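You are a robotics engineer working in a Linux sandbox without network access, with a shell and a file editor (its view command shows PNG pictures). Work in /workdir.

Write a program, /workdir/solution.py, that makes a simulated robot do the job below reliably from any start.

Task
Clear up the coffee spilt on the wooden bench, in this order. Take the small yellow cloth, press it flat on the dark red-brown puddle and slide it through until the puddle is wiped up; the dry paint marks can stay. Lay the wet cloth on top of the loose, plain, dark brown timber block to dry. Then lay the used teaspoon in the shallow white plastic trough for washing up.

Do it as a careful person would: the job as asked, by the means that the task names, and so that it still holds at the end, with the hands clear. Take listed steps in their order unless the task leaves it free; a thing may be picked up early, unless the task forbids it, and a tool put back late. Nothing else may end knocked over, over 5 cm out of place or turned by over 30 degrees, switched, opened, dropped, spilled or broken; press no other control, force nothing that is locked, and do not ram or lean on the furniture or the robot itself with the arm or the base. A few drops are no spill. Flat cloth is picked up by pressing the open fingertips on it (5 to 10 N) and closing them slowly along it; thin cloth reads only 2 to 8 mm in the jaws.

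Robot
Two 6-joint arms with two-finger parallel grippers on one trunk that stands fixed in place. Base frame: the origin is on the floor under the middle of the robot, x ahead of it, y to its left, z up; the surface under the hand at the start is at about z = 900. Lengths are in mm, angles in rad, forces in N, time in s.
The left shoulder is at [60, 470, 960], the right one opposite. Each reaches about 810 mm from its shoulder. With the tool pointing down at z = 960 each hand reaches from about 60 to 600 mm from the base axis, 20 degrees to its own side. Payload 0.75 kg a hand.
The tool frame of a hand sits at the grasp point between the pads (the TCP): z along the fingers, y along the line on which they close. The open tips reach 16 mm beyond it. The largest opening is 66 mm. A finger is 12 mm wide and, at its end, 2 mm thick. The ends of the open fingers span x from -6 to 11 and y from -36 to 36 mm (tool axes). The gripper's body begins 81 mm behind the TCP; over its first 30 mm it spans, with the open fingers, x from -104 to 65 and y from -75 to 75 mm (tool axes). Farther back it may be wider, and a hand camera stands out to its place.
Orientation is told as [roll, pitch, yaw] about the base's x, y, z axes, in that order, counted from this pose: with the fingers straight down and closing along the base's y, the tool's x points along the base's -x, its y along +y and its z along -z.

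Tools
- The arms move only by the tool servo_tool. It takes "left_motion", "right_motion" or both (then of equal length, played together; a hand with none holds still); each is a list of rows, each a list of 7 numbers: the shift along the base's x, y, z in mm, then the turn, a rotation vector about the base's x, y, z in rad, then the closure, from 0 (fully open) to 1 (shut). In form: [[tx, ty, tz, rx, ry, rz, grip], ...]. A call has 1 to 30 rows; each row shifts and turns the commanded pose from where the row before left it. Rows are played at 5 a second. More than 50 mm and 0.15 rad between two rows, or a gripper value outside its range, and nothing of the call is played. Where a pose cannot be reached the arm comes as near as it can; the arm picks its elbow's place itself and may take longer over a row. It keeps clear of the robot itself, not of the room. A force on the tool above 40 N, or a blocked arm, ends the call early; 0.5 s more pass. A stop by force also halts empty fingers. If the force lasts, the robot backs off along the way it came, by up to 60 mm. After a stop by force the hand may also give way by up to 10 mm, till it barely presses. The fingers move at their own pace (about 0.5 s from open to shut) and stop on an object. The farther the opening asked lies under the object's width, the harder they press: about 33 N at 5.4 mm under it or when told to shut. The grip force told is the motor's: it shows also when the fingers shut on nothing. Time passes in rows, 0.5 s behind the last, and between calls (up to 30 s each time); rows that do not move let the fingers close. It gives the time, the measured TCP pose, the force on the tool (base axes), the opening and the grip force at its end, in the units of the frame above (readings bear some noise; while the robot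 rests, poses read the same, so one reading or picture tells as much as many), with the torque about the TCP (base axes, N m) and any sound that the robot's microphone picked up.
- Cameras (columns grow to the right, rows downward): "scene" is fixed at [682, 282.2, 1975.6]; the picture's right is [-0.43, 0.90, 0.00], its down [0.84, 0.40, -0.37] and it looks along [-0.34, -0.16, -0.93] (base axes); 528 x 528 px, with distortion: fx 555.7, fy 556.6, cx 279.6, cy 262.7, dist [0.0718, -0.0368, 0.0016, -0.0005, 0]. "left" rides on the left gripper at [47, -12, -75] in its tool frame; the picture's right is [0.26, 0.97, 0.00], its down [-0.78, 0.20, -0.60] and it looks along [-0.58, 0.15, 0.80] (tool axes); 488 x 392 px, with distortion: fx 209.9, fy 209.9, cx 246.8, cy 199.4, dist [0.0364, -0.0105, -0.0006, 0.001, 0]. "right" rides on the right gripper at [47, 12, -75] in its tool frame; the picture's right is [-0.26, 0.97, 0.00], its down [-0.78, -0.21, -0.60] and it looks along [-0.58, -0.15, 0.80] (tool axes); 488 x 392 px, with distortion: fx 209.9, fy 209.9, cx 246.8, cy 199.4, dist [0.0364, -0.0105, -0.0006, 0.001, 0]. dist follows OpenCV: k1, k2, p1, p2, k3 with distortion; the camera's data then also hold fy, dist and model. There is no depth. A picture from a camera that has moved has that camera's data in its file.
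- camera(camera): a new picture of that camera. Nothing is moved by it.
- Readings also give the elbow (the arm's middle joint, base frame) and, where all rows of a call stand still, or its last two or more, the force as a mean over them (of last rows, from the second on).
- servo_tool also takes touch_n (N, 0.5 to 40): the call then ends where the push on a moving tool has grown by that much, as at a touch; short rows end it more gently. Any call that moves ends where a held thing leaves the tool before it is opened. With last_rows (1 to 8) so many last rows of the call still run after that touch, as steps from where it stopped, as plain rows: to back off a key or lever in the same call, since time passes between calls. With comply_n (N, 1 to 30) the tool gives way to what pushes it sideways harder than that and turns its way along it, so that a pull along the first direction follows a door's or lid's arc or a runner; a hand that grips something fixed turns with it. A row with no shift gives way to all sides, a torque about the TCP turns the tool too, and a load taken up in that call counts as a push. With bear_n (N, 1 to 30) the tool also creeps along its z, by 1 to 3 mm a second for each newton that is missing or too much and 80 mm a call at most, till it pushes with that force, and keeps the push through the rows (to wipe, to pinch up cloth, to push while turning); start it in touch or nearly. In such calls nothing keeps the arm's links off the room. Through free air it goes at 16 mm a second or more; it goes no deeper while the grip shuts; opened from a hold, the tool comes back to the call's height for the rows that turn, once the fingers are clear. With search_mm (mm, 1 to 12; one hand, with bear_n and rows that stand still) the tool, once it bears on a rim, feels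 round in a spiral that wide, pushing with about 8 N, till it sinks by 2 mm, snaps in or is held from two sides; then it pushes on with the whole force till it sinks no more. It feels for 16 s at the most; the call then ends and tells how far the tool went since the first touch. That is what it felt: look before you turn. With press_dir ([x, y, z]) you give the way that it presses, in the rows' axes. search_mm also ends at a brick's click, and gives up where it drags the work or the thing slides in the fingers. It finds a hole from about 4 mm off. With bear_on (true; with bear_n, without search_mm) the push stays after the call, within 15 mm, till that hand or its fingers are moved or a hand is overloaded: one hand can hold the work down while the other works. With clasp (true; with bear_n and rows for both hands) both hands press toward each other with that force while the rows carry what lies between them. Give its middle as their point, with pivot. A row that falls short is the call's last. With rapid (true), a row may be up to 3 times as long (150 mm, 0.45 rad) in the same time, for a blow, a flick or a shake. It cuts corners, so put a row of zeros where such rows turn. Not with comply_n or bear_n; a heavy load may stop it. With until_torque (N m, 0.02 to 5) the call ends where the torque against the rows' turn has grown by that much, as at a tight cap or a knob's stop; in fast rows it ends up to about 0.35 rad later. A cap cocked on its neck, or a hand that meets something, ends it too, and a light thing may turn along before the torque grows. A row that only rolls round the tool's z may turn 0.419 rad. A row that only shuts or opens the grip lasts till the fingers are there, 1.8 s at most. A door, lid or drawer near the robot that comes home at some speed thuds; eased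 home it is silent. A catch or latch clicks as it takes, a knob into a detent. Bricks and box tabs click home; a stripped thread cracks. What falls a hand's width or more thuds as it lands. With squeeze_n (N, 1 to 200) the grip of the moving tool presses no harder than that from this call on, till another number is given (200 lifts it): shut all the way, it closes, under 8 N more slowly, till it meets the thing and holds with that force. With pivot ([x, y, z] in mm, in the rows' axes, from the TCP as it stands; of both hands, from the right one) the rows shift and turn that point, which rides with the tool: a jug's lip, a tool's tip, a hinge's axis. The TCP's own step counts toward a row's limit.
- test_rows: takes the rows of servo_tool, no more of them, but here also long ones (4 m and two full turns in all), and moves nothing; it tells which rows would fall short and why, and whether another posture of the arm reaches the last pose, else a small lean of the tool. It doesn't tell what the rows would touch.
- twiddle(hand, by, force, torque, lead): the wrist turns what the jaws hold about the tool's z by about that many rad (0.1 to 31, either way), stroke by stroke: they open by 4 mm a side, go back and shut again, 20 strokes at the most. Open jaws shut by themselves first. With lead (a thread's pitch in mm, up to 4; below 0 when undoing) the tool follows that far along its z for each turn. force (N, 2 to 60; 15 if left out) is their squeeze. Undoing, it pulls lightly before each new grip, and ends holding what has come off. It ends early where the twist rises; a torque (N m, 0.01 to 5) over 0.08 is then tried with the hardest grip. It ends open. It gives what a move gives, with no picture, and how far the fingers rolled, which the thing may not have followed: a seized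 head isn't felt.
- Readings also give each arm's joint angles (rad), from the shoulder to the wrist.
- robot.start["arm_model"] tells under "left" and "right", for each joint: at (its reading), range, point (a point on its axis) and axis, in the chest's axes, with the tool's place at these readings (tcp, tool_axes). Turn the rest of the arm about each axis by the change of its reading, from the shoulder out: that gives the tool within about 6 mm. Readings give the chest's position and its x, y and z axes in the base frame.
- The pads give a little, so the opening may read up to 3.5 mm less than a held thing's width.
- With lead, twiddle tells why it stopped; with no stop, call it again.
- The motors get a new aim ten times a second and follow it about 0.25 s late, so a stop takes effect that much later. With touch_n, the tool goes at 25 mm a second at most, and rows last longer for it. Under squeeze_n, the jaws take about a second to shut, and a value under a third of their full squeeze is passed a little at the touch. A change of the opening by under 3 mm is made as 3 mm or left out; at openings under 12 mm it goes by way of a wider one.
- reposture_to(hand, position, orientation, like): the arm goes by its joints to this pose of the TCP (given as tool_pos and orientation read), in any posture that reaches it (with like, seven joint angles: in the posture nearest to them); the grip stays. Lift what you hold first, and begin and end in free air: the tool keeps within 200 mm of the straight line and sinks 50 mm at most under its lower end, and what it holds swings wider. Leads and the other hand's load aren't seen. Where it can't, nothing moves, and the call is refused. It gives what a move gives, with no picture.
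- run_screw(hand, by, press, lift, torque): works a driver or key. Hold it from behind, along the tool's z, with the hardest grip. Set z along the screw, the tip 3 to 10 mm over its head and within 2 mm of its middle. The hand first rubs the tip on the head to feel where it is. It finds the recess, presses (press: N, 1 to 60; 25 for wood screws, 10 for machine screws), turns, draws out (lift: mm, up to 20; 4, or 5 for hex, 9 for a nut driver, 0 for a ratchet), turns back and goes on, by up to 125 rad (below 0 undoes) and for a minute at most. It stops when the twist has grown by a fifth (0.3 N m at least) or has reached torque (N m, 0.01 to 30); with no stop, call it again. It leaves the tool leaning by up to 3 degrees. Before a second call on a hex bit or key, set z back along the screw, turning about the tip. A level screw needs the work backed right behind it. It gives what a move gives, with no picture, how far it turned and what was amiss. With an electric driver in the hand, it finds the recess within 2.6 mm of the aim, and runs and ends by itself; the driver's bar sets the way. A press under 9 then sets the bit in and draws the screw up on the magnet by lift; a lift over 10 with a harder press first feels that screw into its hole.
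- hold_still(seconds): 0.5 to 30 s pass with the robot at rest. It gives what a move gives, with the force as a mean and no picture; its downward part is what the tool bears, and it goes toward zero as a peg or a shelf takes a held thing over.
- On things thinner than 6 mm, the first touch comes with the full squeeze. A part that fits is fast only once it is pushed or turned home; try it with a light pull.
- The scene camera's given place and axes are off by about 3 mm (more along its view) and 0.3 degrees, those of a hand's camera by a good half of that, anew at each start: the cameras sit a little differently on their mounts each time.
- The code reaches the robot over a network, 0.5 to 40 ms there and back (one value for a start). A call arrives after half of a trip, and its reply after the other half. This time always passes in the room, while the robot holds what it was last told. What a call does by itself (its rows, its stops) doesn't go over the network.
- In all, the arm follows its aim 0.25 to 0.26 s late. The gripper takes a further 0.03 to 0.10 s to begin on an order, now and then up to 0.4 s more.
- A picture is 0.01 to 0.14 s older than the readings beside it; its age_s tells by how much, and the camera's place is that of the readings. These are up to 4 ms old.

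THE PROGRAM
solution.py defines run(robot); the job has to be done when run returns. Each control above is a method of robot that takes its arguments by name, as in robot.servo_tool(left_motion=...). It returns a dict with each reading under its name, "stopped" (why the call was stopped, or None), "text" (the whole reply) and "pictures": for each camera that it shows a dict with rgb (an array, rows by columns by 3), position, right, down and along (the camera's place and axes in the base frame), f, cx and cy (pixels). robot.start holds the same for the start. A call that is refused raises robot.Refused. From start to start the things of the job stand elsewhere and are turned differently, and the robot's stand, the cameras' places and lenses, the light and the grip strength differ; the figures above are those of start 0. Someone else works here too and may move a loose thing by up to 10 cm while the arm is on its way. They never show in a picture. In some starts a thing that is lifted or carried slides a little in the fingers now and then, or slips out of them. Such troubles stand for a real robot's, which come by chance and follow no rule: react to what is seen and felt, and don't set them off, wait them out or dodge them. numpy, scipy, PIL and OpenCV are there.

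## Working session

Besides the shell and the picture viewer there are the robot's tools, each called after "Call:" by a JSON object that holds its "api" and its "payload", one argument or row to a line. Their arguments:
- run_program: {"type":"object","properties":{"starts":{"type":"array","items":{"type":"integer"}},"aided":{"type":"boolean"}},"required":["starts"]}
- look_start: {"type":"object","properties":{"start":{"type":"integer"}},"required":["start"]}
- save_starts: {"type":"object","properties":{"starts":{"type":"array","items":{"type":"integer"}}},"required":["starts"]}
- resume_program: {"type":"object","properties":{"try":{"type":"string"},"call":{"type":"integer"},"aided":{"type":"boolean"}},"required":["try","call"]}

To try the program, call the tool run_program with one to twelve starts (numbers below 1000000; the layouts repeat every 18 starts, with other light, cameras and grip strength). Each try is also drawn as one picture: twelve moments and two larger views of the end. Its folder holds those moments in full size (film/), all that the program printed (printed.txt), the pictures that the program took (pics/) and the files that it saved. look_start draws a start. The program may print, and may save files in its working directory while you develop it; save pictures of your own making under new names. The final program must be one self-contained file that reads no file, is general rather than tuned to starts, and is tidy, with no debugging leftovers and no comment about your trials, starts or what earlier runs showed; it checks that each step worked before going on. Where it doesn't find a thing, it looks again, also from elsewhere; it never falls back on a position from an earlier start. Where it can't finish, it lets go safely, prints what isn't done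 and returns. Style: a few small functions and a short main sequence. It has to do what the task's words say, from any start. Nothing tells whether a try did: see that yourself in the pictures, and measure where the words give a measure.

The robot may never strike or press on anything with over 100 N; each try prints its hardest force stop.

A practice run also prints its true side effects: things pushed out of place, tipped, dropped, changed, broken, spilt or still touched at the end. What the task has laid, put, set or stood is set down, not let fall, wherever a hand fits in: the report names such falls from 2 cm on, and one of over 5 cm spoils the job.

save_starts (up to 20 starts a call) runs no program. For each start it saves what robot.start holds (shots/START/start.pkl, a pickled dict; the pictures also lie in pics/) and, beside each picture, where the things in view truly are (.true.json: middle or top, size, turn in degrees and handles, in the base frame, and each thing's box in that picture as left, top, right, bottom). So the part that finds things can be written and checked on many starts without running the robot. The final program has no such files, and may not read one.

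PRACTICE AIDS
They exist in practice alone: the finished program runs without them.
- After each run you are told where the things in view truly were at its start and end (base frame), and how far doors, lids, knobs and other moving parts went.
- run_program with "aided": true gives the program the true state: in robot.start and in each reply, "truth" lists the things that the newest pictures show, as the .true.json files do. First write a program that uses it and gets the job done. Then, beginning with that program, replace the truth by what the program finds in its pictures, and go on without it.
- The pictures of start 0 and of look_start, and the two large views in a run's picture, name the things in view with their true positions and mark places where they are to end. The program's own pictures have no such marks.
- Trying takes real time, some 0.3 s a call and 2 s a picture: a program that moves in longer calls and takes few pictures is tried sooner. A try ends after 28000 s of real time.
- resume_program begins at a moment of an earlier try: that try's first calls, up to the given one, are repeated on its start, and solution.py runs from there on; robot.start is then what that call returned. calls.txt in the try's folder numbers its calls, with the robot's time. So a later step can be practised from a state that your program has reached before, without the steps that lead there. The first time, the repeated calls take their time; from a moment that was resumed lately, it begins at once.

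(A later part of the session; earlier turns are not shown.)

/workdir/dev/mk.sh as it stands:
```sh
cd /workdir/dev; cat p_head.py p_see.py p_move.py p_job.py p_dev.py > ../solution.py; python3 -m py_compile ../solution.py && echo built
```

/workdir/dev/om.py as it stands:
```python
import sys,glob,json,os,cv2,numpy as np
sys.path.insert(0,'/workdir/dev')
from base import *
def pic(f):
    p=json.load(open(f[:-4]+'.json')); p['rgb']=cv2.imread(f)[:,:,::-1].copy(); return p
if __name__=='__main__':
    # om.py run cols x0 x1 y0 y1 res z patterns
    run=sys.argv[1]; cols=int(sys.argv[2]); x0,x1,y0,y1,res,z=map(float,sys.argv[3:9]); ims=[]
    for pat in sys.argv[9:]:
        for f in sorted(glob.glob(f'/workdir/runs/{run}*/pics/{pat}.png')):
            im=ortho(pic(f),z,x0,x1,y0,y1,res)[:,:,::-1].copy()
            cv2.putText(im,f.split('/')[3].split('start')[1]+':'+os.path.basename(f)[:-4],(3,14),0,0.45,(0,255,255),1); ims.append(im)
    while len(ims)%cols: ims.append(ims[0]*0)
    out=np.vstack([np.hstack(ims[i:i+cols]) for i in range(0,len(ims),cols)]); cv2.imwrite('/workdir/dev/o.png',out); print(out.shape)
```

Call:
{"api": "run_program", "payload": {
  "starts": [90,91,92,93,94,95,96,97,98]
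}}

```text
start 90: the program ran to its end; ended at 289 s after 135 calls; force stops 0; side effects: none; picture: runs/021_start90/film.png
truly, at the start (base frame, mm): tack cloth middle [721.0, 121.0, 902.0], its own corners [[766.0, 164.0, 901.0], [762.0, 165.0, 902.0], [762.0, 163.0, 903.0], [765.0, 161.0, 904.0]], 28% lying open; dark timber offcut middle [308.0, 440.0, 922.0], turned 139.0 degrees; teaspoon middle [291.0, -9.0, 907.0], turned -64.0 degrees; paste trough top [324.0, -263.0, 904.0], turned -45.0 degrees; paste trough middle [324.0, -263.0, 925.0], turned -45.0 degrees; green cordless driver chuck middle [540.0, -26.0, 932.0], turned to 0.0 degrees (shut 0.0, open 360.0); green cordless driver middle [604.0, -128.0, 932.0], turned 90.0 degrees; green cordless driver trigger middle [595.0, -120.0, 932.0], slid to -0.0 (shut 0.0, open 9.0)
truly, at the end (base frame, mm): tack cloth middle [296.0, 434.0, 953.0], its own corners [[314.0, 435.0, 945.0], [314.0, 453.0, 947.0], [315.0, 451.0, 945.0], [325.0, 474.0, 952.0]], 20% lying open; dark timber offcut middle [308.0, 440.0, 922.0], turned 139.0 degrees; teaspoon middle [308.0, -254.0, 911.0], turned 131.0 degrees; paste trough top [324.0, -263.0, 904.0], turned -45.0 degrees; cordless heat gun middle [579.0, 730.0, 932.0], turned 90.0 degrees; cordless heat gun trigger middle [570.0, 690.0, 932.0], slid to -0.0 (shut 0.0, open 9.0); tool battery middle [702.0, 675.0, 932.0], turned 90.0 degrees
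truly, parts that move: green cordless driver chuck turns from 0 (shut) to 360 (open) degrees: 0 at the start, 0 to 0 on the way, 0 at the end; green cordless driver trigger slides from 0 (shut) to 9 (open) mm: -0 at the start, -0 to -0 on the way, -0 at the end; second brass screw slides from 0 (shut) to 25 (open) mm: 0 at the start, 0 to 0 on the way, 0 at the end; left brass screw slides from 0 (shut) to 25 (open) mm: 0 at the start, 0 to 0 on the way, 0 at the end; third brass screw slides from 0 (shut) to 25 (open) mm: 0 at the start, 0 to 0 on the way, 0 at the end; rusty screw slides from 0 (shut) to 25 (open) mm: 25 at the start, 25 to 25 on the way, 25 at the end; battery release latch turns from 0 (shut) to 13 (open) degrees: -0 at the start, -0 to -0 on the way, -0 at the end; cordless heat gun trigger slides from 0 (shut) to 9 (open) mm: -0 at the start, -0 to -0 on the way, -0 at the end

start 91: the program ran to its end; ended at 230 s after 111 calls; force stops 0; side effects: none; picture: runs/021_start91/film.png
truly, at the start (base frame, mm): tack cloth middle [721.0, 172.0, 902.0], its own corners [[766.0, 214.0, 901.0], [762.0, 216.0, 902.0], [762.0, 213.0, 903.0], [765.0, 212.0, 904.0]], 28% lying open; dark timber offcut middle [273.0, 330.0, 922.0], turned -95.0 degrees; teaspoon middle [292.0, 136.0, 907.0], turned 106.0 degrees; paste trough top [366.0, -94.0, 904.0], turned -165.0 degrees; green cordless driver chuck middle [540.0, 25.0, 932.0], turned to 0.0 degrees (shut 0.0, open 360.0); paste trough middle [366.0, -94.0, 925.0], turned -165.0 degrees
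truly, at the end (base frame, mm): tack cloth middle [266.0, 339.0, 954.0], its own corners [[276.0, 320.0, 946.0], [278.0, 335.0, 945.0], [287.0, 337.0, 946.0], [298.0, 333.0, 945.0]], 20% lying open; dark timber offcut middle [273.0, 330.0, 922.0], turned -95.0 degrees; teaspoon middle [389.0, -96.0, 911.0], turned 11.0 degrees; paste trough top [366.0, -94.0, 904.0], turned -165.0 degrees; work glove middle [670.0, -880.0, 938.0]
truly, parts that move: green cordless driver chuck turns from 0 (shut) to 360 (open) degrees: 0 at the start, 0 to 0 on the way, 0 at the end; cordless heat gun trigger slides from 0 (shut) to 9 (open) mm: -0 at the start, -0 to -0 on the way, -0 at the end; left brass screw slides from 0 (shut) to 25 (open) mm: 0 at the start, 0 to 0 on the way, 0 at the end; second brass screw slides from 0 (shut) to 25 (open) mm: 0 at the start, 0 to 0 on the way, 0 at the end; third brass screw slides from 0 (shut) to 25 (open) mm: 0 at the start, 0 to 0 on the way, 0 at the end; battery release latch turns from 0 (shut) to 13 (open) degrees: -0 at the start, -0 to -0 on the way, -0 at the end; green cordless driver trigger slides from 0 (shut) to 9 (open) mm: -0 at the start, -0 to -0 on the way, -0 at the end; battery release latch turns from 0 (shut) to 13 (open) degrees: -0 at the start, -0 to -0 on the way, -0 at the end

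start 92: the program ran to its end; ended at 356 s after 170 calls; force stops 0; side effects: none; picture: runs/021_start92/film.png
truly, at the start (base frame, mm): tack cloth middle [721.0, 172.0, 902.0], its own corners [[766.0, 214.0, 901.0], [762.0, 216.0, 902.0], [762.0, 213.0, 903.0], [765.0, 212.0, 904.0]], 28% lying open; dark timber offcut middle [356.0, 473.0, 922.0], turned 120.0 degrees; teaspoon middle [274.0, 135.0, 907.0], turned 171.0 degrees; paste trough top [331.0, -68.0, 904.0], turned 170.0 degrees
truly, at the end (base frame, mm): tack cloth middle [349.0, 481.0, 955.0], its own corners [[338.0, 478.0, 945.0], [348.0, 491.0, 945.0], [377.0, 518.0, 946.0], [380.0, 505.0, 940.0]], 18% lying open; dark timber offcut middle [356.0, 473.0, 922.0], turned 120.0 degrees; teaspoon middle [342.0, -69.0, 911.0], turned -8.0 degrees; paste trough top [331.0, -69.0, 904.0], turned 170.0 degrees; cordless heat gun middle [579.0, 780.0, 932.0], turned 90.0 degrees; cordless heat gun trigger middle [570.0, 740.0, 932.0], slid to -0.0 (shut 0.0, open 9.0); paint tin lid middle [560.0, 985.0, 1010.0], turned -90.0 degrees; sage paint tin middle [560.0, 985.0, 953.0], turned -90.0 degrees; tool battery middle [701.0, 725.0, 932.0], turned 90.0 degrees; work glove middle [680.0, -824.0, 923.0]; work glove middle [670.0, -880.0, 938.0]
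truly, parts that move: cordless heat gun trigger slides from 0 (shut) to 9 (open) mm: -0 at the start, -0 to -0 on the way, -0 at the end; left brass screw slides from 0 (shut) to 25 (open) mm: 0 at the start, 0 to 0 on the way, 0 at the end; second brass screw slides from 0 (shut) to 25 (open) mm: 0 at the start, 0 to 0 on the way, 0 at the end; third brass screw slides from 0 (shut) to 25 (open) mm: 0 at the start, 0 to 0 on the way, 0 at the end; green cordless driver chuck turns from 0 (shut) to 360 (open) degrees: 0 at the start, 0 to 0 on the way, 0 at the end; rusty screw slides from 0 (shut) to 25 (open) mm: 25 at the start, 25 to 25 on the way, 25 at the end; battery release latch turns from 0 (shut) to 13 (open) degrees: -0 at the start, -0 to -0 on the way, -0 at the end; green cordless driver trigger slides from 0 (shut) to 9 (open) mm: -0 at the start, -0 to -0 on the way, -0 at the end

start 93: the program ran to its end; ended at 565 s after 253 calls; force stops 0; side effects: none; picture: runs/021_start93/film.png
truly, at the start (base frame, mm): tack cloth middle [721.0, 172.0, 902.0], its own corners [[766.0, 214.0, 901.0], [762.0, 216.0, 902.0], [762.0, 213.0, 903.0], [765.0, 212.0, 904.0]], 28% lying open; dark timber offcut middle [421.0, 456.0, 922.0], turned -57.0 degrees; teaspoon middle [292.0, 176.0, 907.0], turned 115.0 degrees; paste trough top [285.0, -128.0, 904.0], turned -84.0 degrees; cordless heat gun middle [579.0, 780.0, 932.0], turned 90.0 degrees; paste trough middle [285.0, -128.0, 925.0], turned -84.0 degrees; green cordless driver chuck middle [540.0, 25.0, 932.0], turned to 0.0 degrees (shut 0.0, open 360.0)
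truly, at the end (base frame, mm): tack cloth middle [421.0, 468.0, 954.0], its own corners [[443.0, 466.0, 946.0], [442.0, 468.0, 946.0], [453.0, 484.0, 935.0], [463.0, 489.0, 938.0]], 18% lying open; dark timber offcut middle [421.0, 456.0, 922.0], turned -57.0 degrees; teaspoon middle [297.0, 122.0, 907.0], turned 71.0 degrees; paste trough top [285.0, -128.0, 904.0], turned -84.0 degrees; cordless heat gun middle [579.0, 780.0, 932.0], turned 90.0 degrees; work glove middle [680.0, -824.0, 923.0]; work glove middle [670.0, -880.0, 938.0]
truly, parts that move: green cordless driver chuck turns from 0 (shut) to 360 (open) degrees: 0 at the start, 0 to 0 on the way, 0 at the end; left brass screw slides from 0 (shut) to 25 (open) mm: 0 at the start, 0 to 0 on the way, 0 at the end; battery release latch turns from 0 (shut) to 13 (open) degrees: -0 at the start, -0 to -0 on the way, -0 at the end; green cordless driver trigger slides from 0 (shut) to 9 (open) mm: -0 at the start, -0 to -0 on the way, -0 at the end; second brass screw slides from 0 (shut) to 25 (open) mm: 0 at the start, 0 to 0 on the way, 0 at the end; third brass screw slides from 0 (shut) to 25 (open) mm: 0 at the start, 0 to 0 on the way, 0 at the end
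Stopped, as the spoon is not in the trough. Not done: laying the spoon in the trough

start 94: the program ran to its end; ended at 272 s after 132 calls; force stops 0; side effects: none; picture: runs/021_start94/film.png
truly, at the start (base frame, mm): tack cloth middle [721.0, 121.0, 902.0], its own corners [[766.0, 164.0, 901.0], [762.0, 165.0, 902.0], [762.0, 163.0, 903.0], [765.0, 161.0, 904.0]], 28% lying open; dark timber offcut middle [343.0, 436.0, 922.0], turned -64.0 degrees; teaspoon middle [275.0, 180.0, 907.0], turned 53.0 degrees; paste trough top [316.0, -146.0, 904.0], turned 178.0 degrees; paste trough middle [316.0, -146.0, 925.0], turned 178.0 degrees; green cordless driver chuck middle [540.0, -26.0, 932.0], turned to 0.0 degrees (shut 0.0, open 360.0); green cordless driver middle [604.0, -128.0, 932.0], turned 90.0 degrees; green cordless driver trigger middle [595.0, -120.0, 932.0], slid to -0.0 (shut 0.0, open 9.0); cordless heat gun middle [579.0, 730.0, 932.0], turned 90.0 degrees
truly, at the end (base frame, mm): tack cloth middle [328.0, 436.0, 957.0], its own corners [[306.0, 465.0, 946.0], [327.0, 454.0, 945.0], [336.0, 466.0, 946.0], [369.0, 458.0, 948.0]], 18% lying open; dark timber offcut middle [343.0, 436.0, 922.0], turned -64.0 degrees; teaspoon middle [319.0, -151.0, 911.0], turned -1.0 degrees; paste trough top [317.0, -145.0, 904.0], turned 178.0 degrees; cordless heat gun middle [579.0, 730.0, 932.0], turned 90.0 degrees
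truly, parts that move: green cordless driver chuck turns from 0 (shut) to 360 (open) degrees: 0 at the start, 0 to 0 on the way, 0 at the end; green cordless driver trigger slides from 0 (shut) to 9 (open) mm: -0 at the start, -0 to -0 on the way, -0 at the end; second brass screw slides from 0 (shut) to 25 (open) mm: 0 at the start, 0 to 0 on the way, 0 at the end; left brass screw slides from 0 (shut) to 25 (open) mm: 0 at the start, 0 to 0 on the way, 0 at the end; third brass screw slides from 0 (shut) to 25 (open) mm: 0 at the start, 0 to 0 on the way, 0 at the end; battery release latch turns from 0 (shut) to 13 (open) degrees: -0 at the start, -0 to -0 on the way, -0 at the end; battery release latch turns from 0 (shut) to 13 (open) degrees: -0 at the start, -0 to -0 on the way, -0 at the end; battery release latch turns from 0 (shut) to 13 (open) degrees: -0 at the start, -0 to -0 on the way, -0 at the end

start 95: the program ran to its end; ended at 317 s after 153 calls; force stops 0; side effects: none; picture: runs/021_start95/film.png
truly, at the start (base frame, mm): tack cloth middle [721.0, 121.0, 902.0], its own corners [[766.0, 164.0, 901.0], [762.0, 165.0, 902.0], [762.0, 163.0, 903.0], [765.0, 161.0, 904.0]], 28% lying open; dark timber offcut middle [451.0, 357.0, 922.0], turned 149.0 degrees; teaspoon middle [388.0, -11.0, 907.0], turned 171.0 degrees; paste trough top [359.0, -217.0, 904.0], turned 18.0 degrees; paste trough middle [359.0, -217.0, 925.0], turned 18.0 degrees; green cordless driver chuck middle [540.0, -26.0, 932.0], turned to 0.0 degrees (shut 0.0, open 360.0); green cordless driver middle [604.0, -128.0, 932.0], turned 90.0 degrees; green cordless driver trigger middle [595.0, -120.0, 932.0], slid to -0.0 (shut 0.0, open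 9.0)
truly, at the end (base frame, mm): tack cloth middle [449.0, 357.0, 955.0], its own corners [[464.0, 375.0, 946.0], [458.0, 390.0, 946.0], [471.0, 401.0, 941.0], [475.0, 399.0, 943.0]], 19% lying open; dark timber offcut middle [451.0, 357.0, 922.0], turned 149.0 degrees; teaspoon middle [364.0, -220.0, 911.0], turned 19.0 degrees; paste trough top [359.0, -217.0, 904.0], turned 18.0 degrees; cordless heat gun middle [579.0, 730.0, 932.0], turned 90.0 degrees; cordless heat gun trigger middle [570.0, 690.0, 932.0], slid to -0.0 (shut 0.0, open 9.0); tool battery middle [702.0, 675.0, 932.0], turned 90.0 degrees
truly, parts that move: green cordless driver chuck turns from 0 (shut) to 360 (open) degrees: 0 at the start, 0 to 0 on the way, 0 at the end; green cordless driver trigger slides from 0 (shut) to 9 (open) mm: -0 at the start, -0 to -0 on the way, -0 at the end; cordless heat gun trigger slides from 0 (shut) to 9 (open) mm: -0 at the start, -0 to -0 on the way, -0 at the end; left brass screw slides from 0 (shut) to 25 (open) mm: 0 at the start, 0 to 0 on the way, 0 at the end; second brass screw slides from 0 (shut) to 25 (open) mm: 0 at the start, 0 to 0 on the way, 0 at the end; third brass screw slides from 0 (shut) to 25 (open) mm: 0 at the start, 0 to 0 on the way, 0 at the end; rusty screw slides from 0 (shut) to 25 (open) mm: 25 at the start, 25 to 25 on the way, 25 at the end; battery release latch turns from 0 (shut) to 13 (open) degrees: -0 at the start, -0 to -0 on the way, -0 at the end

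start 96: the program ran to its end; ended at 245 s after 118 calls; force stops 0; side effects: none; picture: runs/021_start96/film.png
truly, at the start (base frame, mm): tack cloth middle [721.0, 121.0, 902.0], its own corners [[766.0, 164.0, 901.0], [762.0, 165.0, 902.0], [762.0, 163.0, 903.0], [765.0, 161.0, 904.0]], 28% lying open; dark timber offcut middle [480.0, 447.0, 922.0], turned 53.0 degrees; teaspoon middle [255.0, 1.0, 907.0], turned -70.0 degrees; paste trough top [310.0, -192.0, 904.0], turned 180.0 degrees; paste trough middle [310.0, -192.0, 925.0], turned 180.0 degrees; green cordless driver chuck middle [540.0, -26.0, 932.0], turned to 0.0 degrees (shut 0.0, open 360.0); green cordless driver middle [604.0, -128.0, 932.0], turned 90.0 degrees; green cordless driver trigger middle [595.0, -120.0, 932.0], slid to -0.0 (shut 0.0, open 9.0)
truly, at the end (base frame, mm): tack cloth middle [486.0, 452.0, 951.0], its own corners [[472.0, 478.0, 946.0], [441.0, 484.0, 941.0], [454.0, 485.0, 952.0], [443.0, 484.0, 951.0]], 22% lying open; dark timber offcut middle [480.0, 447.0, 922.0], turned 53.0 degrees; teaspoon middle [281.0, -194.0, 911.0], turned -177.0 degrees; paste trough top [309.0, -193.0, 904.0], turned 180.0 degrees; cordless heat gun middle [579.0, 730.0, 932.0], turned 90.0 degrees; cordless heat gun trigger middle [570.0, 690.0, 932.0], slid to -0.0 (shut 0.0, open 9.0); paint tin lid middle [560.0, 935.0, 1010.0], turned -90.0 degrees; sage paint tin middle [560.0, 935.0, 953.0], turned -90.0 degrees; tool battery middle [702.0, 675.0, 932.0], turned 90.0 degrees
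truly, parts that move: green cordless driver chuck turns from 0 (shut) to 360 (open) degrees: 0 at the start, 0 to 0 on the way, 0 at the end; green cordless driver trigger slides from 0 (shut) to 9 (open) mm: -0 at the start, -0 to -0 on the way, -0 at the end; cordless heat gun trigger slides from 0 (shut) to 9 (open) mm: -0 at the start, -0 to -0 on the way, -0 at the end; left brass screw slides from 0 (shut) to 25 (open) mm: 0 at the start, 0 to 0 on the way, 0 at the end; second brass screw slides from 0 (shut) to 25 (open) mm: 0 at the start, 0 to 0 on the way, 0 at the end; third brass screw slides from 0 (shut) to 25 (open) mm: 0 at the start, 0 to 0 on the way, 0 at the end; battery release latch turns from 0 (shut) to 13 (open) degrees: -0 at the start, -0 to -0 on the way, -0 at the end; sanding pad turns from 0 (shut) to 360 (open) degrees: -0 at the start, -0 to -0 on the way, -0 at the end

start 97: the program ran to its end; ended at 845 s after 309 calls; force stops 0; side effects: teaspoon on the floor; teaspoon was dropped, not set down; picture: runs/021_start97/film.png
truly, at the start (base frame, mm): tack cloth middle [721.0, 121.0, 902.0], its own corners [[766.0, 164.0, 901.0], [762.0, 165.0, 902.0], [762.0, 163.0, 903.0], [765.0, 161.0, 904.0]], 28% lying open; dark timber offcut middle [498.0, 428.0, 922.0], turned 32.0 degrees; teaspoon middle [399.0, -35.0, 907.0], turned 49.0 degrees; paste trough top [344.0, -253.0, 904.0], turned -135.0 degrees; paste trough middle [344.0, -253.0, 925.0], turned -135.0 degrees; green cordless driver chuck middle [540.0, -26.0, 932.0], turned to 0.0 degrees (shut 0.0, open 360.0); green cordless driver middle [604.0, -128.0, 932.0], turned 90.0 degrees; green cordless driver trigger middle [595.0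, -120.0, 932.0], slid to -0.0 (shut 0.0, open 9.0)
truly, at the end (base frame, mm): tack cloth middle [489.0, 413.0, 957.0], its own corners [[475.0, 417.0, 945.0], [470.0, 426.0, 946.0], [454.0, 426.0, 946.0], [477.0, 425.0, 950.0]], 17% lying open; dark timber offcut middle [498.0, 428.0, 922.0], turned 32.0 degrees; teaspoon middle [144.0, -552.0, 7.0], turned -180.0 degrees; paste trough top [344.0, -253.0, 904.0], turned -135.0 degrees; cordless heat gun middle [579.0, 730.0, 932.0], turned 90.0 degrees; cordless heat gun trigger middle [570.0, 690.0, 932.0], slid to -0.0 (shut 0.0, open 9.0); sage paint tin middle [560.0, 935.0, 953.0], turned -90.0 degrees; battery release latch middle [299.0, 1100.0, 1046.0], turned to -0.0 degrees (shut 0.0, open 13.0); tool battery middle [360.0, 1100.0, 1048.0], turned 180.0 degrees; tool battery middle [702.0, 675.0, 932.0], turned 90.0 degrees; cordless sander middle [326.0, 1100.0, 969.0], turned 180.0 degrees
truly, parts that move: green cordless driver chuck turns from 0 (shut) to 360 (open) degrees: 0 at the start, 0 to 0 on the way, 0 at the end; green cordless driver trigger slides from 0 (shut) to 9 (open) mm: -0 at the start, -0 to -0 on the way, -0 at the end; cordless heat gun trigger slides from 0 (shut) to 9 (open) mm: -0 at the start, -0 to -0 on the way, -0 at the end; battery release latch turns from 0 (shut) to 13 (open) degrees: -0 at the start, -0 to -0 on the way, -0 at the end; second brass screw slides from 0 (shut) to 25 (open) mm: 0 at the start, 0 to 0 on the way, 0 at the end; left brass screw slides from 0 (shut) to 25 (open) mm: 0 at the start, 0 to 0 on the way, 0 at the end; third brass screw slides from 0 (shut) to 25 (open) mm: 0 at the start, 0 to 0 on the way, 0 at the end; sanding pad turns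 from 0 (shut) to 360 (open) degrees: -0 at the start, -0 to -0 on the way, -0 at the end
Stopped, as the spoon is not in the trough. Not done: laying the spoon in the trough

start 98: the program ran to its end; ended at 745 s after 280 calls; force stops 0; side effects: none; picture: runs/021_start98/film.png
truly, at the start (base frame, mm): tack cloth middle [721.0, 122.0, 902.0], its own corners [[766.0, 164.0, 901.0], [762.0, 166.0, 902.0], [762.0, 163.0, 903.0], [765.0, 162.0, 904.0]], 28% lying open; dark timber offcut middle [287.0, 285.0, 922.0], turned -161.0 degrees; teaspoon middle [275.0, 83.0, 907.0], turned -11.0 degrees; paste trough top [348.0, -79.0, 904.0], turned 84.0 degrees; paste trough middle [348.0, -79.0, 925.0], turned 84.0 degrees; green cordless driver chuck middle [540.0, -25.0, 932.0], turned to 0.0 degrees (shut 0.0, open 360.0)
truly, at the end (base frame, mm): tack cloth middle [281.0, 277.0, 955.0], its own corners [[275.0, 276.0, 945.0], [270.0, 286.0, 946.0], [255.0, 293.0, 946.0], [278.0, 293.0, 946.0]], 19% lying open; dark timber offcut middle [287.0, 285.0, 922.0], turned -161.0 degrees; teaspoon middle [278.0, 125.0, 907.0], turned -110.0 degrees; paste trough top [348.0, -79.0, 904.0], turned 84.0 degrees
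truly, parts that move: green cordless driver chuck turns from 0 (shut) to 360 (open) degrees: 0 at the start, 0 to 0 on the way, 0 at the end; left brass screw slides from 0 (shut) to 25 (open) mm: 0 at the start, 0 to 0 on the way, 0 at the end; second brass screw slides from 0 (shut) to 25 (open) mm: 0 at the start, 0 to 0 on the way, 0 at the end; third brass screw slides from 0 (shut) to 25 (open) mm: 0 at the start, 0 to 0 on the way, 0 at the end; rusty screw slides from 0 (shut) to 25 (open) mm: 25 at the start, 25 to 25 on the way, 25 at the end; battery release latch turns from 0 (shut) to 13 (open) degrees: -0 at the start, -0 to -0 on the way, -0 at the end; green cordless driver trigger slides from 0 (shut) to 9 (open) mm: -0 at the start, -0 to -0 on the way, -0 at the end; cordless heat gun trigger slides from 0 (shut) to 9 (open) mm: -0 at the start, -0 to -0 on the way, -0 at the end
Stopped, as the spoon is not in the trough. Not done: laying the spoon in the trough
```

```bash
cd /workdir/runs; ls 021_start93; ls 021_start93/pics | grep png | tr '\n' ' '; sed -n 55,150p 021_start93/calls.txt | cut -c1-220; cat ../dev/sp.py; cat ../dev/brief.sh
```

```text
calls.txt
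film
film.png
pics
printed.txt
solution.py
000_left.png 000_right.png 000_scene.png 003_scene.png 004_scene.png 005_scene.png 015_left.png 025_left.png 075_scene.png 076_scene.png 078_left.png 095_scene.png 096_scene.png 097_scene.png 098_scene.png 099_scene.png 103_left.png 107_left.png 135_scene.png 136_scene.png 137_scene.png 138_scene.png 141_right.png 146_right.png 150_scene.png 151_scene.png 152_scene.png 155_right.png 160_right.png 163_scene.png 164_scene.png 165_scene.png 168_right.png 173_right.png 176_scene.png 177_scene.png 178_scene.png 181_right.png 186_right.png 188_right.png 190_right.png 194_scene.png 195_scene.png 196_scene.png 199_right.png 203_right.png 208_right.png 210_right.png 212_right.png 216_scene.png 217_scene.png 218_scene.png 221_right.png 225_right.png 229_scene.png 230_scene.png 231_scene.png 234_right.png 238_right.png 242_scene.png 243_scene.png 244_scene.png 247_right.png 251_right.png 255_scene.png 256_scene.png 257_scene.png 260_right.png 264_right.png 268_scene.png 269_scene.png 270_scene.png 273_right.png 277_right.png 281_scene.png 282_scene.png 283_scene.png 286_right.png 290_right.png 55 117.1 s servo_tool
56 118.0 s servo_tool
57 121.5 s servo_tool
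58 121.5 s camera
59 122.6 s camera
60 126.7 s servo_tool
61 126.7 s camera
62 130.6 s servo_tool
63 133.1 s servo_tool
64 134.6 s servo_tool
65 138.3 s servo_tool
66 142.0 s servo_tool
67 143.7 s servo_tool
68 144.4 s servo_tool
69 145.1 s servo_tool
70 145.8 s servo_tool
71 148.6 s servo_tool
72 150.2 s servo_tool
73 153.8 s servo_tool
74 153.8 s camera
75 155.2 s camera
76 155.2 s camera
77 156.0 s camera
78 156.0 s camera
79 161.4 s servo_tool
80 165.5 s servo_tool
81 165.5 s camera
82 169.5 s servo_tool
83 170.8 s servo_tool
84 171.8 s servo_tool
85 171.8 s camera
86 176.1 s servo_tool
87 176.8 s servo_tool
88 180.5 s servo_tool
89 184.2 s servo_tool
90 185.9 s servo_tool
91 188.0 s servo_tool
92 188.7 s servo_tool
93 190.6 s servo_tool
94 191.5 s servo_tool
95 193.4 s servo_tool
96 194.1 s servo_tool
97 195.2 s servo_tool
98 198.9 s servo_tool
99 202.6 s servo_tool
100 206.3 s servo_tool
101 208.0 s servo_tool
102 208.7 s servo_tool
103 209.4 s servo_tool
104 210.1 s servo_tool
105 212.0 s servo_tool
106 213.7 s servo_tool
107 214.8 s servo_tool
108 219.9 s servo_tool
109 219.9 s camera
110 221.3 s camera
111 222.7 s camera
112 222.7 s camera
113 226.5 s servo_tool
114 232.2 s servo_tool
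115 232.2 s camera
116 236.3 s servo_tool
117 237.2 s servo_tool
118 238.2 s servo_tool
119 238.2 s camera
120 243.1 s servo_tool
121 249.2 s servo_tool
122 249.2 s camera
123 250.7 s camera
124 250.7 s camera
125 255.3 s servo_tool
126 261.1 s servo_tool
127 261.1 s camera
128 265.5 s servo_tool
129 266.4 s servo_tool
130 267.3 s servo_tool
131 267.3 s camera
132 272.4 s servo_tool
133 278.3 s servo_tool
134 278.3 s camera
135 279.8 s camera
136 279.8 s camera
137 285.0 s servo_tool
138 290.8 s servo_tool
139 290.8 s camera
140 295.2 s servo_tool
141 296.1 s servo_tool
142 297.0 s servo_tool
143 297.0 s camera
144 302.2 s servo_tool
145 308.1 s servo_tool
146 308.1 s camera
147 309.4 s camera
148 309.5 s camera
149 314.4 s servo_tool
150 320.1 s servo_tool
import sys,glob,cv2,numpy as np
from lib import *
from base import ortho
# sp.py cols run_start:PICINDEX[@x,y,z] ... by the PIC number of the log
cols=int(sys.argv[1]); ims=[]
for a in sys.argv[2:]:
    spec,_,at=a.partition('@'); run,n=spec.split(':'); r,s=run.split('_')
    f=[f for f in sorted(glob.glob(f'/workdir/runs/{int(r):03d}_start{s}/pics/*.png')) if '/000_' not in f][int(n)-1]
    if at:
        x,y,z=map(float,at.split(',')); im=ortho(pic(f),900+z,x-125,x+125,y-156,y+156,1.0)[:,:,::-1].copy()
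    else: im=cv2.resize(cv2.imread(f),(312,250),interpolation=cv2.INTER_AREA)
    cv2.putText(im,spec,(3,14),0,0.45,(0,255,255),1); ims.append(im)
while len(ims)%cols: ims.append(ims[0]*0)
cv2.imwrite('m.png',np.vstack([np.hstack(ims[i:i+cols]) for i in range(0,len(ims),cols)]))
# brief.sh run : steps, upsets and what was seen, in short
for d in /workdir/runs/$1*; do echo "--- $(basename $d) $(grep -oE ' t[0-9]+' $d/log.txt | tail -1)"; grep -E '==|!!|Error|squeeze_n|SAW see_(smears|spoon_in|cloth_close)' $d/log.txt | sed -E 's/.* w ([0-9.]+) g.*squeeze.*/w=\1/; s/ +SAW see_//; s/== //; s/ [0-9]+° h[0-9]+ a[0-9]+//' | cut -c1-90 | tr '\n' ';'; echo; done
```

View /workdir/runs/021_start97/film.png

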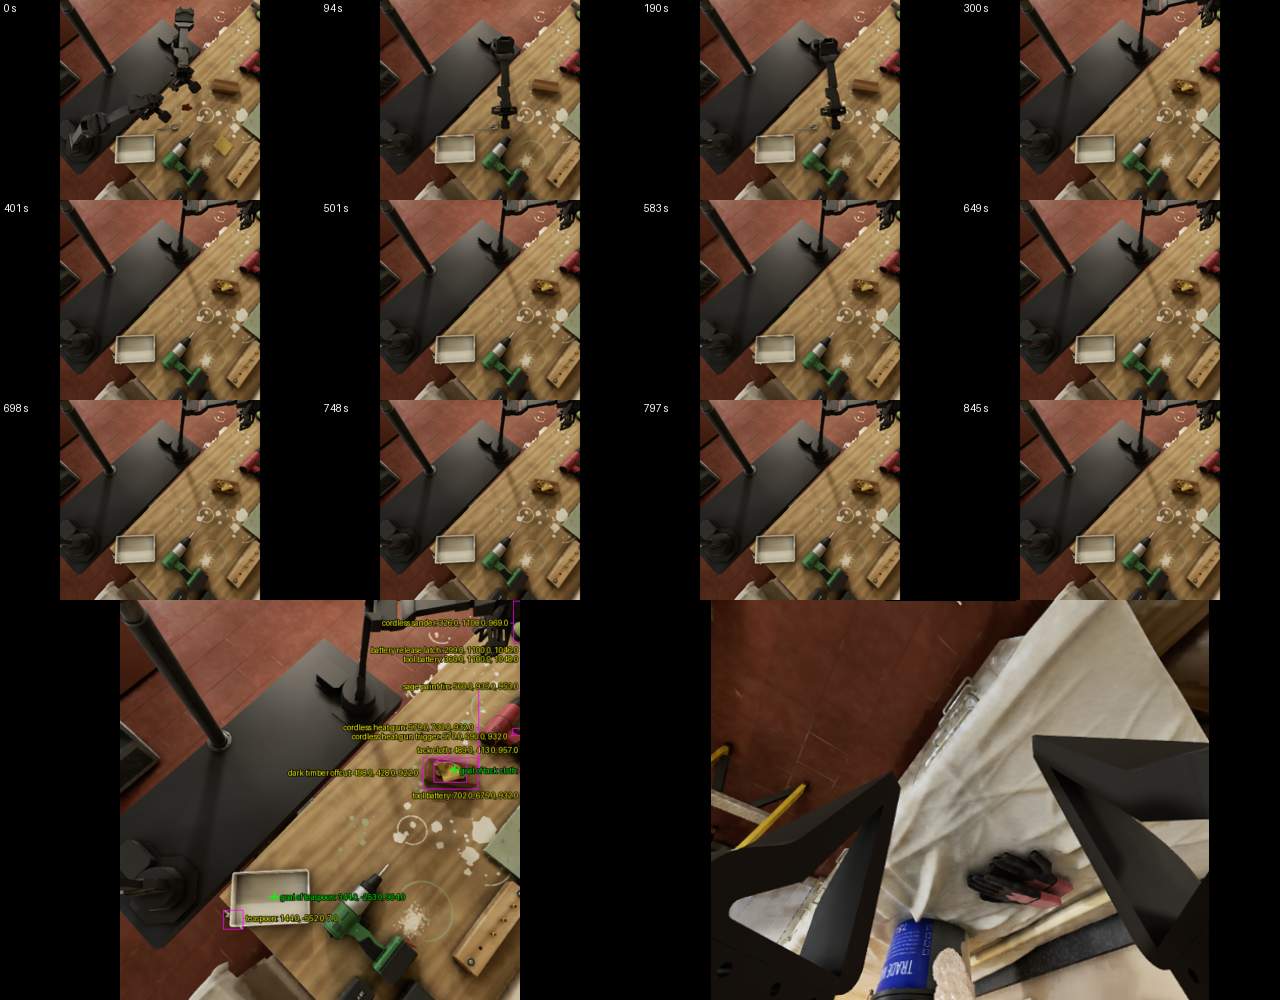

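```bash
cd /workdir/dev; sh mk.sh
```

```text
built
```

Call:
{"api": "run_program", "payload": {
  "starts": [93,97,98],
  "aided": true
}}

```text
start 93: the program ran to its end; ended at 507 s after 237 calls; force stops 0; side effects: none; picture: runs/022_start93/film.png
truly, at the start (base frame, mm): tack cloth middle [721.0, 172.0, 902.0], its own corners [[766.0, 214.0, 901.0], [762.0, 216.0, 902.0], [762.0, 213.0, 903.0], [765.0, 212.0, 904.0]], 28% lying open; dark timber offcut middle [421.0, 456.0, 922.0], turned -57.0 degrees; teaspoon middle [292.0, 176.0, 907.0], turned 115.0 degrees; paste trough top [285.0, -128.0, 904.0], turned -84.0 degrees; cordless heat gun middle [579.0, 780.0, 932.0], turned 90.0 degrees; paste trough middle [285.0, -128.0, 925.0], turned -84.0 degrees; green cordless driver chuck middle [540.0, 25.0, 932.0], turned to 0.0 degrees (shut 0.0, open 360.0)
truly, at the end (base frame, mm): tack cloth middle [418.0, 465.0, 953.0], its own corners [[436.0, 476.0, 946.0], [442.0, 480.0, 946.0], [459.0, 491.0, 942.0], [466.0, 487.0, 945.0]], 21% lying open; dark timber offcut middle [421.0, 456.0, 922.0], turned -57.0 degrees; teaspoon middle [280.0, -135.0, 911.0], turned 115.0 degrees; paste trough top [285.0, -128.0, 904.0], turned -84.0 degrees; cordless heat gun middle [579.0, 780.0, 932.0], turned 90.0 degrees; work glove middle [670.0, -880.0, 938.0]
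truly, parts that move: green cordless driver chuck turns from 0 (shut) to 360 (open) degrees: 0 at the start, 0 to 0 on the way, 0 at the end; left brass screw slides from 0 (shut) to 25 (open) mm: 0 at the start, 0 to 0 on the way, 0 at the end; battery release latch turns from 0 (shut) to 13 (open) degrees: -0 at the start, -0 to -0 on the way, -0 at the end; green cordless driver trigger slides from 0 (shut) to 9 (open) mm: -0 at the start, -0 to -0 on the way, -0 at the end; second brass screw slides from 0 (shut) to 25 (open) mm: 0 at the start, 0 to 0 on the way, 0 at the end; third brass screw slides from 0 (shut) to 25 (open) mm: 0 at the start, 0 to 0 on the way, 0 at the end

start 97: the program ran to its end; ended at 232 s after 114 calls; force stops 0; side effects: none; picture: runs/022_start97/film.png
truly, at the start (base frame, mm): tack cloth middle [721.0, 121.0, 902.0], its own corners [[766.0, 164.0, 901.0], [762.0, 165.0, 902.0], [762.0, 163.0, 903.0], [765.0, 161.0, 904.0]], 28% lying open; dark timber offcut middle [498.0, 428.0, 922.0], turned 32.0 degrees; teaspoon middle [399.0, -35.0, 907.0], turned 49.0 degrees; paste trough top [344.0, -253.0, 904.0], turned -135.0 degrees; paste trough middle [344.0, -253.0, 925.0], turned -135.0 degrees; green cordless driver chuck middle [540.0, -26.0, 932.0], turned to 0.0 degrees (shut 0.0, open 360.0); green cordless driver middle [604.0, -128.0, 932.0], turned 90.0 degrees; green cordless driver trigger middle [595.0, -120.0, 932.0], slid to -0.0 (shut 0.0, open 9.0)
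truly, at the end (base frame, mm): tack cloth middle [490.0, 407.0, 958.0], its own corners [[481.0, 426.0, 945.0], [478.0, 441.0, 946.0], [462.0, 437.0, 946.0], [475.0, 437.0, 947.0]], 16% lying open; dark timber offcut middle [498.0, 428.0, 922.0], turned 32.0 degrees; teaspoon middle [343.0, -255.0, 911.0], turned 50.0 degrees; paste trough top [344.0, -253.0, 904.0], turned -135.0 degrees; cordless heat gun middle [579.0, 730.0, 932.0], turned 90.0 degrees; cordless heat gun trigger middle [570.0, 690.0, 932.0], slid to -0.0 (shut 0.0, open 9.0); sage paint tin middle [560.0, 935.0, 953.0], turned -90.0 degrees; battery release latch middle [299.0, 1100.0, 1046.0], turned to -0.0 degrees (shut 0.0, open 13.0); tool battery middle [360.0, 1100.0, 1048.0], turned 180.0 degrees; tool battery middle [702.0, 675.0, 932.0], turned 90.0 degrees; cordless sander middle [326.0, 1100.0, 969.0], turned 180.0 degrees
truly, parts that move: green cordless driver chuck turns from 0 (shut) to 360 (open) degrees: 0 at the start, 0 to 0 on the way, 0 at the end; green cordless driver trigger slides from 0 (shut) to 9 (open) mm: -0 at the start, -0 to -0 on the way, -0 at the end; cordless heat gun trigger slides from 0 (shut) to 9 (open) mm: -0 at the start, -0 to -0 on the way, -0 at the end; battery release latch turns from 0 (shut) to 13 (open) degrees: -0 at the start, -0 to -0 on the way, -0 at the end; second brass screw slides from 0 (shut) to 25 (open) mm: 0 at the start, 0 to 0 on the way, 0 at the end; left brass screw slides from 0 (shut) to 25 (open) mm: 0 at the start, 0 to 0 on the way, 0 at the end; third brass screw slides from 0 (shut) to 25 (open) mm: 0 at the start, 0 to 0 on the way, 0 at the end; sanding pad turns from 0 (shut) to 360 (open) degrees: -0 at the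 start, -0 to -0 on the way, -0 at the end

start 98: the program ran to its end; ended at 357 s after 170 calls; force stops 0; side effects: none; picture: runs/022_start98/film.png
truly, at the start (base frame, mm): tack cloth middle [721.0, 122.0, 902.0], its own corners [[766.0, 164.0, 901.0], [762.0, 166.0, 902.0], [762.0, 163.0, 903.0], [765.0, 162.0, 904.0]], 28% lying open; dark timber offcut middle [287.0, 285.0, 922.0], turned -161.0 degrees; teaspoon middle [275.0, 83.0, 907.0], turned -11.0 degrees; paste trough top [348.0, -79.0, 904.0], turned 84.0 degrees; paste trough middle [348.0, -79.0, 925.0], turned 84.0 degrees; green cordless driver chuck middle [540.0, -25.0, 932.0], turned to 0.0 degrees (shut 0.0, open 360.0)
truly, at the end (base frame, mm): tack cloth middle [276.0, 271.0, 954.0], its own corners [[248.0, 265.0, 945.0], [275.0, 301.0, 945.0], [251.0, 304.0, 946.0], [262.0, 322.0, 945.0]], 20% lying open; dark timber offcut middle [287.0, 285.0, 922.0], turned -161.0 degrees; teaspoon middle [344.0, -98.0, 911.0], turned -68.0 degrees; paste trough top [347.0, -80.0, 904.0], turned 84.0 degrees
truly, parts that move: green cordless driver chuck turns from 0 (shut) to 360 (open) degrees: 0 at the start, 0 to 0 on the way, 0 at the end; left brass screw slides from 0 (shut) to 25 (open) mm: 0 at the start, 0 to 0 on the way, 0 at the end; second brass screw slides from 0 (shut) to 25 (open) mm: 0 at the start, 0 to 0 on the way, 0 at the end; third brass screw slides from 0 (shut) to 25 (open) mm: 0 at the start, 0 to 0 on the way, 0 at the end; rusty screw slides from 0 (shut) to 25 (open) mm: 25 at the start, 25 to 25 on the way, 25 at the end; battery release latch turns from 0 (shut) to 13 (open) degrees: -0 at the start, -0 to -0 on the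 way, -0 at the end; green cordless driver trigger slides from 0 (shut) to 9 (open) mm: -0 at the start, -0 to -0 on the way, -0 at the end; battery release latch turns from 0 (shut) to 13 (open) degrees: -0 at the start, -0 to -0 on the way, -0 at the end
```

```bash
cd /workdir/dev; sh brief.sh 022; cat lib.py | head -40; cat trun.py; cat base.py | head -30
```

```text
--- 022_start93  t506
take_cloth;cloth_close [720. 166.] 0.75;cloth_close [722. 164.] 0.75;w=3.5;wipe;smears None 0.00;lay_cloth;take_spoon;close_on_spoon;w=6.2;lay_spoon;take_spoon;!! UPSET the spoon has been moved;take_spoon;!! UPSET the spoon has been moved;take_spoon;!! UPSET the spoon has been moved;take_spoon;!! UPSET the spoon has been moved;take_spoon;!! UPSET the spoon has been moved;take_spoon;!! UPSET the spoon has been moved;take_spoon;!! UPSET the spoon has been moved;take_spoon;close_on_spoon;w=5.5;lay_spoon;spoon_in [ 300. -144.] 0.43;
--- 022_start97  t231
take_cloth;cloth_close [726. 120.] 0.40;cloth_close [728. 122.] 0.39;w=4.6;wipe;smears None 4.00;lay_cloth;take_spoon;close_on_spoon;w=5.4;lay_spoon;spoon_in [ 338. -248.] 0.42;
--- 022_start98  t356
take_cloth;cloth_close [722. 126.] 0.21;cloth_close [720. 128.] 0.12;w=3.1;wipe;smears None 0.00;lay_cloth;take_spoon;close_on_spoon;w=5.9;lay_spoon;take_spoon;!! UPSET the spoon has been moved;take_spoon;!! UPSET the spoon has been moved;take_spoon;!! UPSET the spoon has been moved;take_spoon;close_on_spoon;w=2.3;lay_spoon;spoon_in [352. -86.] 0.43;
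import sys,glob,json,os,time
from om import pic
from base import load,truth
DEBUG={}
exec(open('/workdir/dev/p_head.py').read()+open('/workdir/dev/p_see.py').read())
np.set_printoptions(precision=2,suppress=True,linewidth=200)
NAMES={'tack cloth':'cloth','dark timber offcut':'block','teaspoon':'spoon','paste trough':'trough'}
def runpics(run,cam=None):
    for d in sorted(glob.glob(f'/workdir/runs/{run}*')):
        if not os.path.exists(d+'/pics.json'): continue
        known={}
        files=[f for f in sorted(glob.glob(d+'/pics/*.png')) if not os.path.basename(f).startswith('000')]
        for e,f in zip(json.load(open(d+'/pics.json')),files):
            e['n']=int(os.path.basename(f)[:3])
            now={NAMES[t['name']]:{'centre':t.get('top'),**t} for t in e.get('truth') or [] if t['name'] in NAMES and ('centre' in t or 'top' in t) and 'moves' not in t}
            known.update(now)
            if os.path.exists(f) and (cam is None or e['camera'] in cam): yield d.split('/')[-1],e['n'],f,dict(known),e
def show(m,k=255,off=0): return cv2.applyColorMap(np.clip(off+m*k,0,255).astype(np.uint8),cv2.COLORMAP_TURBO)[::-1,::-1]
def flat(p,h=0): return cv2.remap(p['rgb'],project(p,np.dstack([GRID,np.full(GRID.shape[:2],BENCH_Z+h)])),None,cv2.INTER_LINEAR)[::-1,::-1,::-1]
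class Fake:
    def __init__(s,p,name): s.start={'pictures':{name:p}}
def with_wood(p,p0=None): return {**p,'wood':Camera(Fake(p0 or p,'c'),'c').wood}
_w={}
def rpic(f):
    f0=os.path.dirname(f)+'/000_'+f.split('_')[-1]
    if not os.path.exists(f0): f0=f
    if f0 not in _w: _w[f0]=with_wood(pic(f0))['wood']
    return {**pic(f),'wood':_w[f0]}
FIND={'block':(see_block,180),'trough':(see_trough,180),'spoon':(see_spoon,360),'cloth':(see_cloth,90),'puddle':(see_puddle,360)}
_bp=best_pose
def best_pose(rate,least,turn):
    fp=[0,None]
    def r2(*a):
        s,f=rate(*a)
        if DEBUG.get('true') is not None:
            m=np.where(distance(GRID,DEBUG['true'][:2])>130,s,0); 
            if m.max()>fp[0]: fp[:]=[float(m.max()),GRID[np.unravel_index(m.argmax(),m.shape)]]
        return s,f
    r=_bp(r2,least,turn); DEBUG['fp']=fp; return r
from lib import *
from multiprocessing import Pool
cv2.setNumThreads(1)
DEBUG['least']=0.05
# trun.py run name cams [nmin nmax]
name=sys.argv[2]; cams=sys.argv[3].split(',')
def one(a):
    run,n,f,t,e=a; p=rpic(f); fn,per=FIND[name]; tt=t[name]; DEBUG['true']=tt['centre']
    if e['camera']!='scene' and distance(p['position'][:2],tt['centre'][:2])>(130 if name in('block','trough') else 220): return ''
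    th=lambda k: Thing(np.array(t[k]['centre'][:2])+[6,-6],np.radians(t[k]['yaw']))
    hand=e['camera']!='scene'
    if name=='cloth' and tt['centre'][2]>975: return ''
    if hand and name in('block','trough'): p['rgb']=p['rgb'][:152]
    r=fn(p,th('block')) if name=='cloth' else fn(p,th(name)) if (hand or name=='block' and t['cloth']['centre'][2]>930) and name!='spoon' else fn(p)
    s='%s:%d%s '%(run.split('start')[1],n,e['camera'][0])
    if name in('cloth','spoon'): s+='z%d '%(tt['centre'][2]-900)
    if r is None: return s+'None'
    d=r.xy-tt['centre'][:2]; s+='(%d,%d) %d°'%(*d,wrap(np.degrees(r.yaw)-tt.get('yaw',0),per))
    if name=='cloth': return s+' a%d'%(4*len(r.outline))
    return s+' %.2f fp%.2f'%(DEBUG['score'],DEBUG['fp'][0])+('@%d,%d'%tuple(DEBUG['fp'][1]) if DEBUG['fp'][0]>0.25 else '')
L=list(runpics(sys.argv[1],cams))
if len(sys.argv)>4:
    by={}
    for a in L: by.setdefault(a[0],[]).append(a)
    L=[v[int(i)] for v in by.values() for i in sys.argv[4].split(',') if -len(v)<=int(i)<len(v)]
print(name,' | '.join(x for x in Pool(2).map(one,L) if x))
import numpy as np, cv2, pickle, json
from scipy.spatial.transform import Rotation as Rot
DOWN=np.diag([-1.,1.,-1.])
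def rot_of(rpy): return Rot.from_euler('xyz',rpy).as_matrix()@DOWN
def rpy_of(R): return Rot.from_matrix(R@DOWN).as_euler('xyz')
def pose(r,h): return np.array(r[h+'_tool_pos'],float),rot_of(r[h+'_orientation'])
def Kof(p): return np.array([[p['f'],0,p['cx']],[0,p.get('fy',p['f']),p['cy']],[0,0,1.]])
def Rof(p): return np.array([p['right'],p['down'],p['along']],float)
def project(p,X):
    X=np.asarray(X,float); c=(X-np.array(p['position']))@Rof(p).T
    x,y=c[...,0]/c[...,2],c[...,1]/c[...,2]
    k1,k2,p1,p2,k3=p['dist']; r2=x*x+y*y; g=1+r2*(k1+r2*(k2+r2*k3))
    u=x*g+2*p1*x*y+p2*(r2+2*x*x); v=y*g+p1*(r2+2*y*y)+2*p2*x*y
    return np.stack([u*p['f']+p['cx'],v*p.get('fy',p['f'])+p['cy']],-1)
def ortho(p,z,x0,x1,y0,y1,res):
    xs=np.arange(x1,x0,-res); ys=np.arange(y1,y0,-res)
    X,Y=np.meshgrid(xs,ys,indexing='ij')
    uv=project(p,np.stack([X,Y,np.full_like(X,z,dtype=float)],-1)).astype(np.float32)
    return cv2.remap(p['rgb'],uv[...,0],uv[...,1],cv2.INTER_CUBIC)
def load(s): return pickle.load(open(f'/workdir/shots/{s}/start.pkl','rb'))
def truth(s):
    seen={}
    for c in ['scene','left','right']:
        for t in json.load(open(f'/workdir/shots/{s}/pics/000_{c}.true.json'))['things']:
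            if 'centre' in t and 'moves' not in t: seen.setdefault(t['name'],t)
    return seen
```

```bash
cd /workdir/runs; for s in 93 97 98; do echo $s; ls 021_start$s/pics | grep png | grep -v ^000 | nl | awk '{printf "%s:%s ", $1, $2}' | sed 's/.png//g; s/_scene/S/g; s/_left/L/g; s/_right/R/g'; echo; done
```

```text
93
1:003S 2:004S 3:005S 4:015L 5:025L 6:075S 7:076S 8:078L 9:095S 10:096S 11:097S 12:098S 13:099S 14:103L 15:107L 16:135S 17:136S 18:137S 19:138S 20:141R 21:146R 22:150S 23:151S 24:152S 25:155R 26:160R 27:163S 28:164S 29:165S 30:168R 31:173R 32:176S 33:177S 34:178S 35:181R 36:186R 37:188R 38:190R 39:194S 40:195S 41:196S 42:199R 43:203R 44:208R 45:210R 46:212R 47:216S 48:217S 49:218S 50:221R 51:225R 52:229S 53:230S 54:231S 55:234R 56:238R 57:242S 58:243S 59:244S 60:247R 61:251R 62:255S 63:256S 64:257S 65:260R 66:264R 67:268S 68:269S 69:270S 70:273R 71:277R 72:281S 73:282S 74:283S 75:286R 76:290R 
97
1:004S 2:005S 3:006S 4:017L 5:027L 6:075S 7:076S 8:120S 9:121S 10:123L 11:140S 12:141S 13:142S 14:143S 15:144S 16:147R 17:154R 18:165R 19:174S 20:175S 21:176S 22:179L 23:184L 24:189R 25:191S 26:192S 27:193S 28:196L 29:201L 30:205R 31:208S 32:209S 33:210S 34:213L 35:218L 36:222R 37:225S 38:226S 39:227S 40:230L 41:234L 42:239R 43:241S 44:242S 45:243S 46:246L 47:250L 48:255R 49:257S 50:258S 51:259S 52:262L 53:266L 54:271R 55:273S 56:274S 57:275S 58:278L 59:282L 60:287R 61:289S 62:290S 63:291S 64:294L 65:298L 66:303R 67:305S 68:306S 69:307S 70:310L 71:314L 72:319R 73:321S 74:322S 75:323S 76:326L 77:330L 78:334R 79:337S 80:338S 81:339S 82:342L 83:346L 84:350R 
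98
1:004S 2:005S 3:006S 4:017L 5:027L 6:084S 7:085S 8:087L 9:103S 10:104S 11:105S 12:106S 13:107S 14:111L 15:115L 16:140S 17:141S 18:142S 19:143S 20:146R 21:150S 22:151S 23:152S 24:155L 25:160L 26:165R 27:168S 28:169S 29:170S 30:173L 31:178L 32:183R 33:186S 34:187S 35:188S 36:191L 37:196L 38:200R 39:204S 40:205S 41:206S 42:209L 43:214L 44:218R 45:222S 46:223S 47:224S 48:227L 49:232L 50:236R 51:239S 52:240S 53:241S 54:244L 55:248L 56:253R 57:256S 58:257S 59:258S 60:261L 61:265L 62:270R 63:273S 64:274S 65:275S 66:278L 67:282L 68:287R 69:290S 70:291S 71:292S 72:295L 73:299L 74:304R 75:307S 76:308S 77:309S 78:312L 79:316L 80:320R 
```

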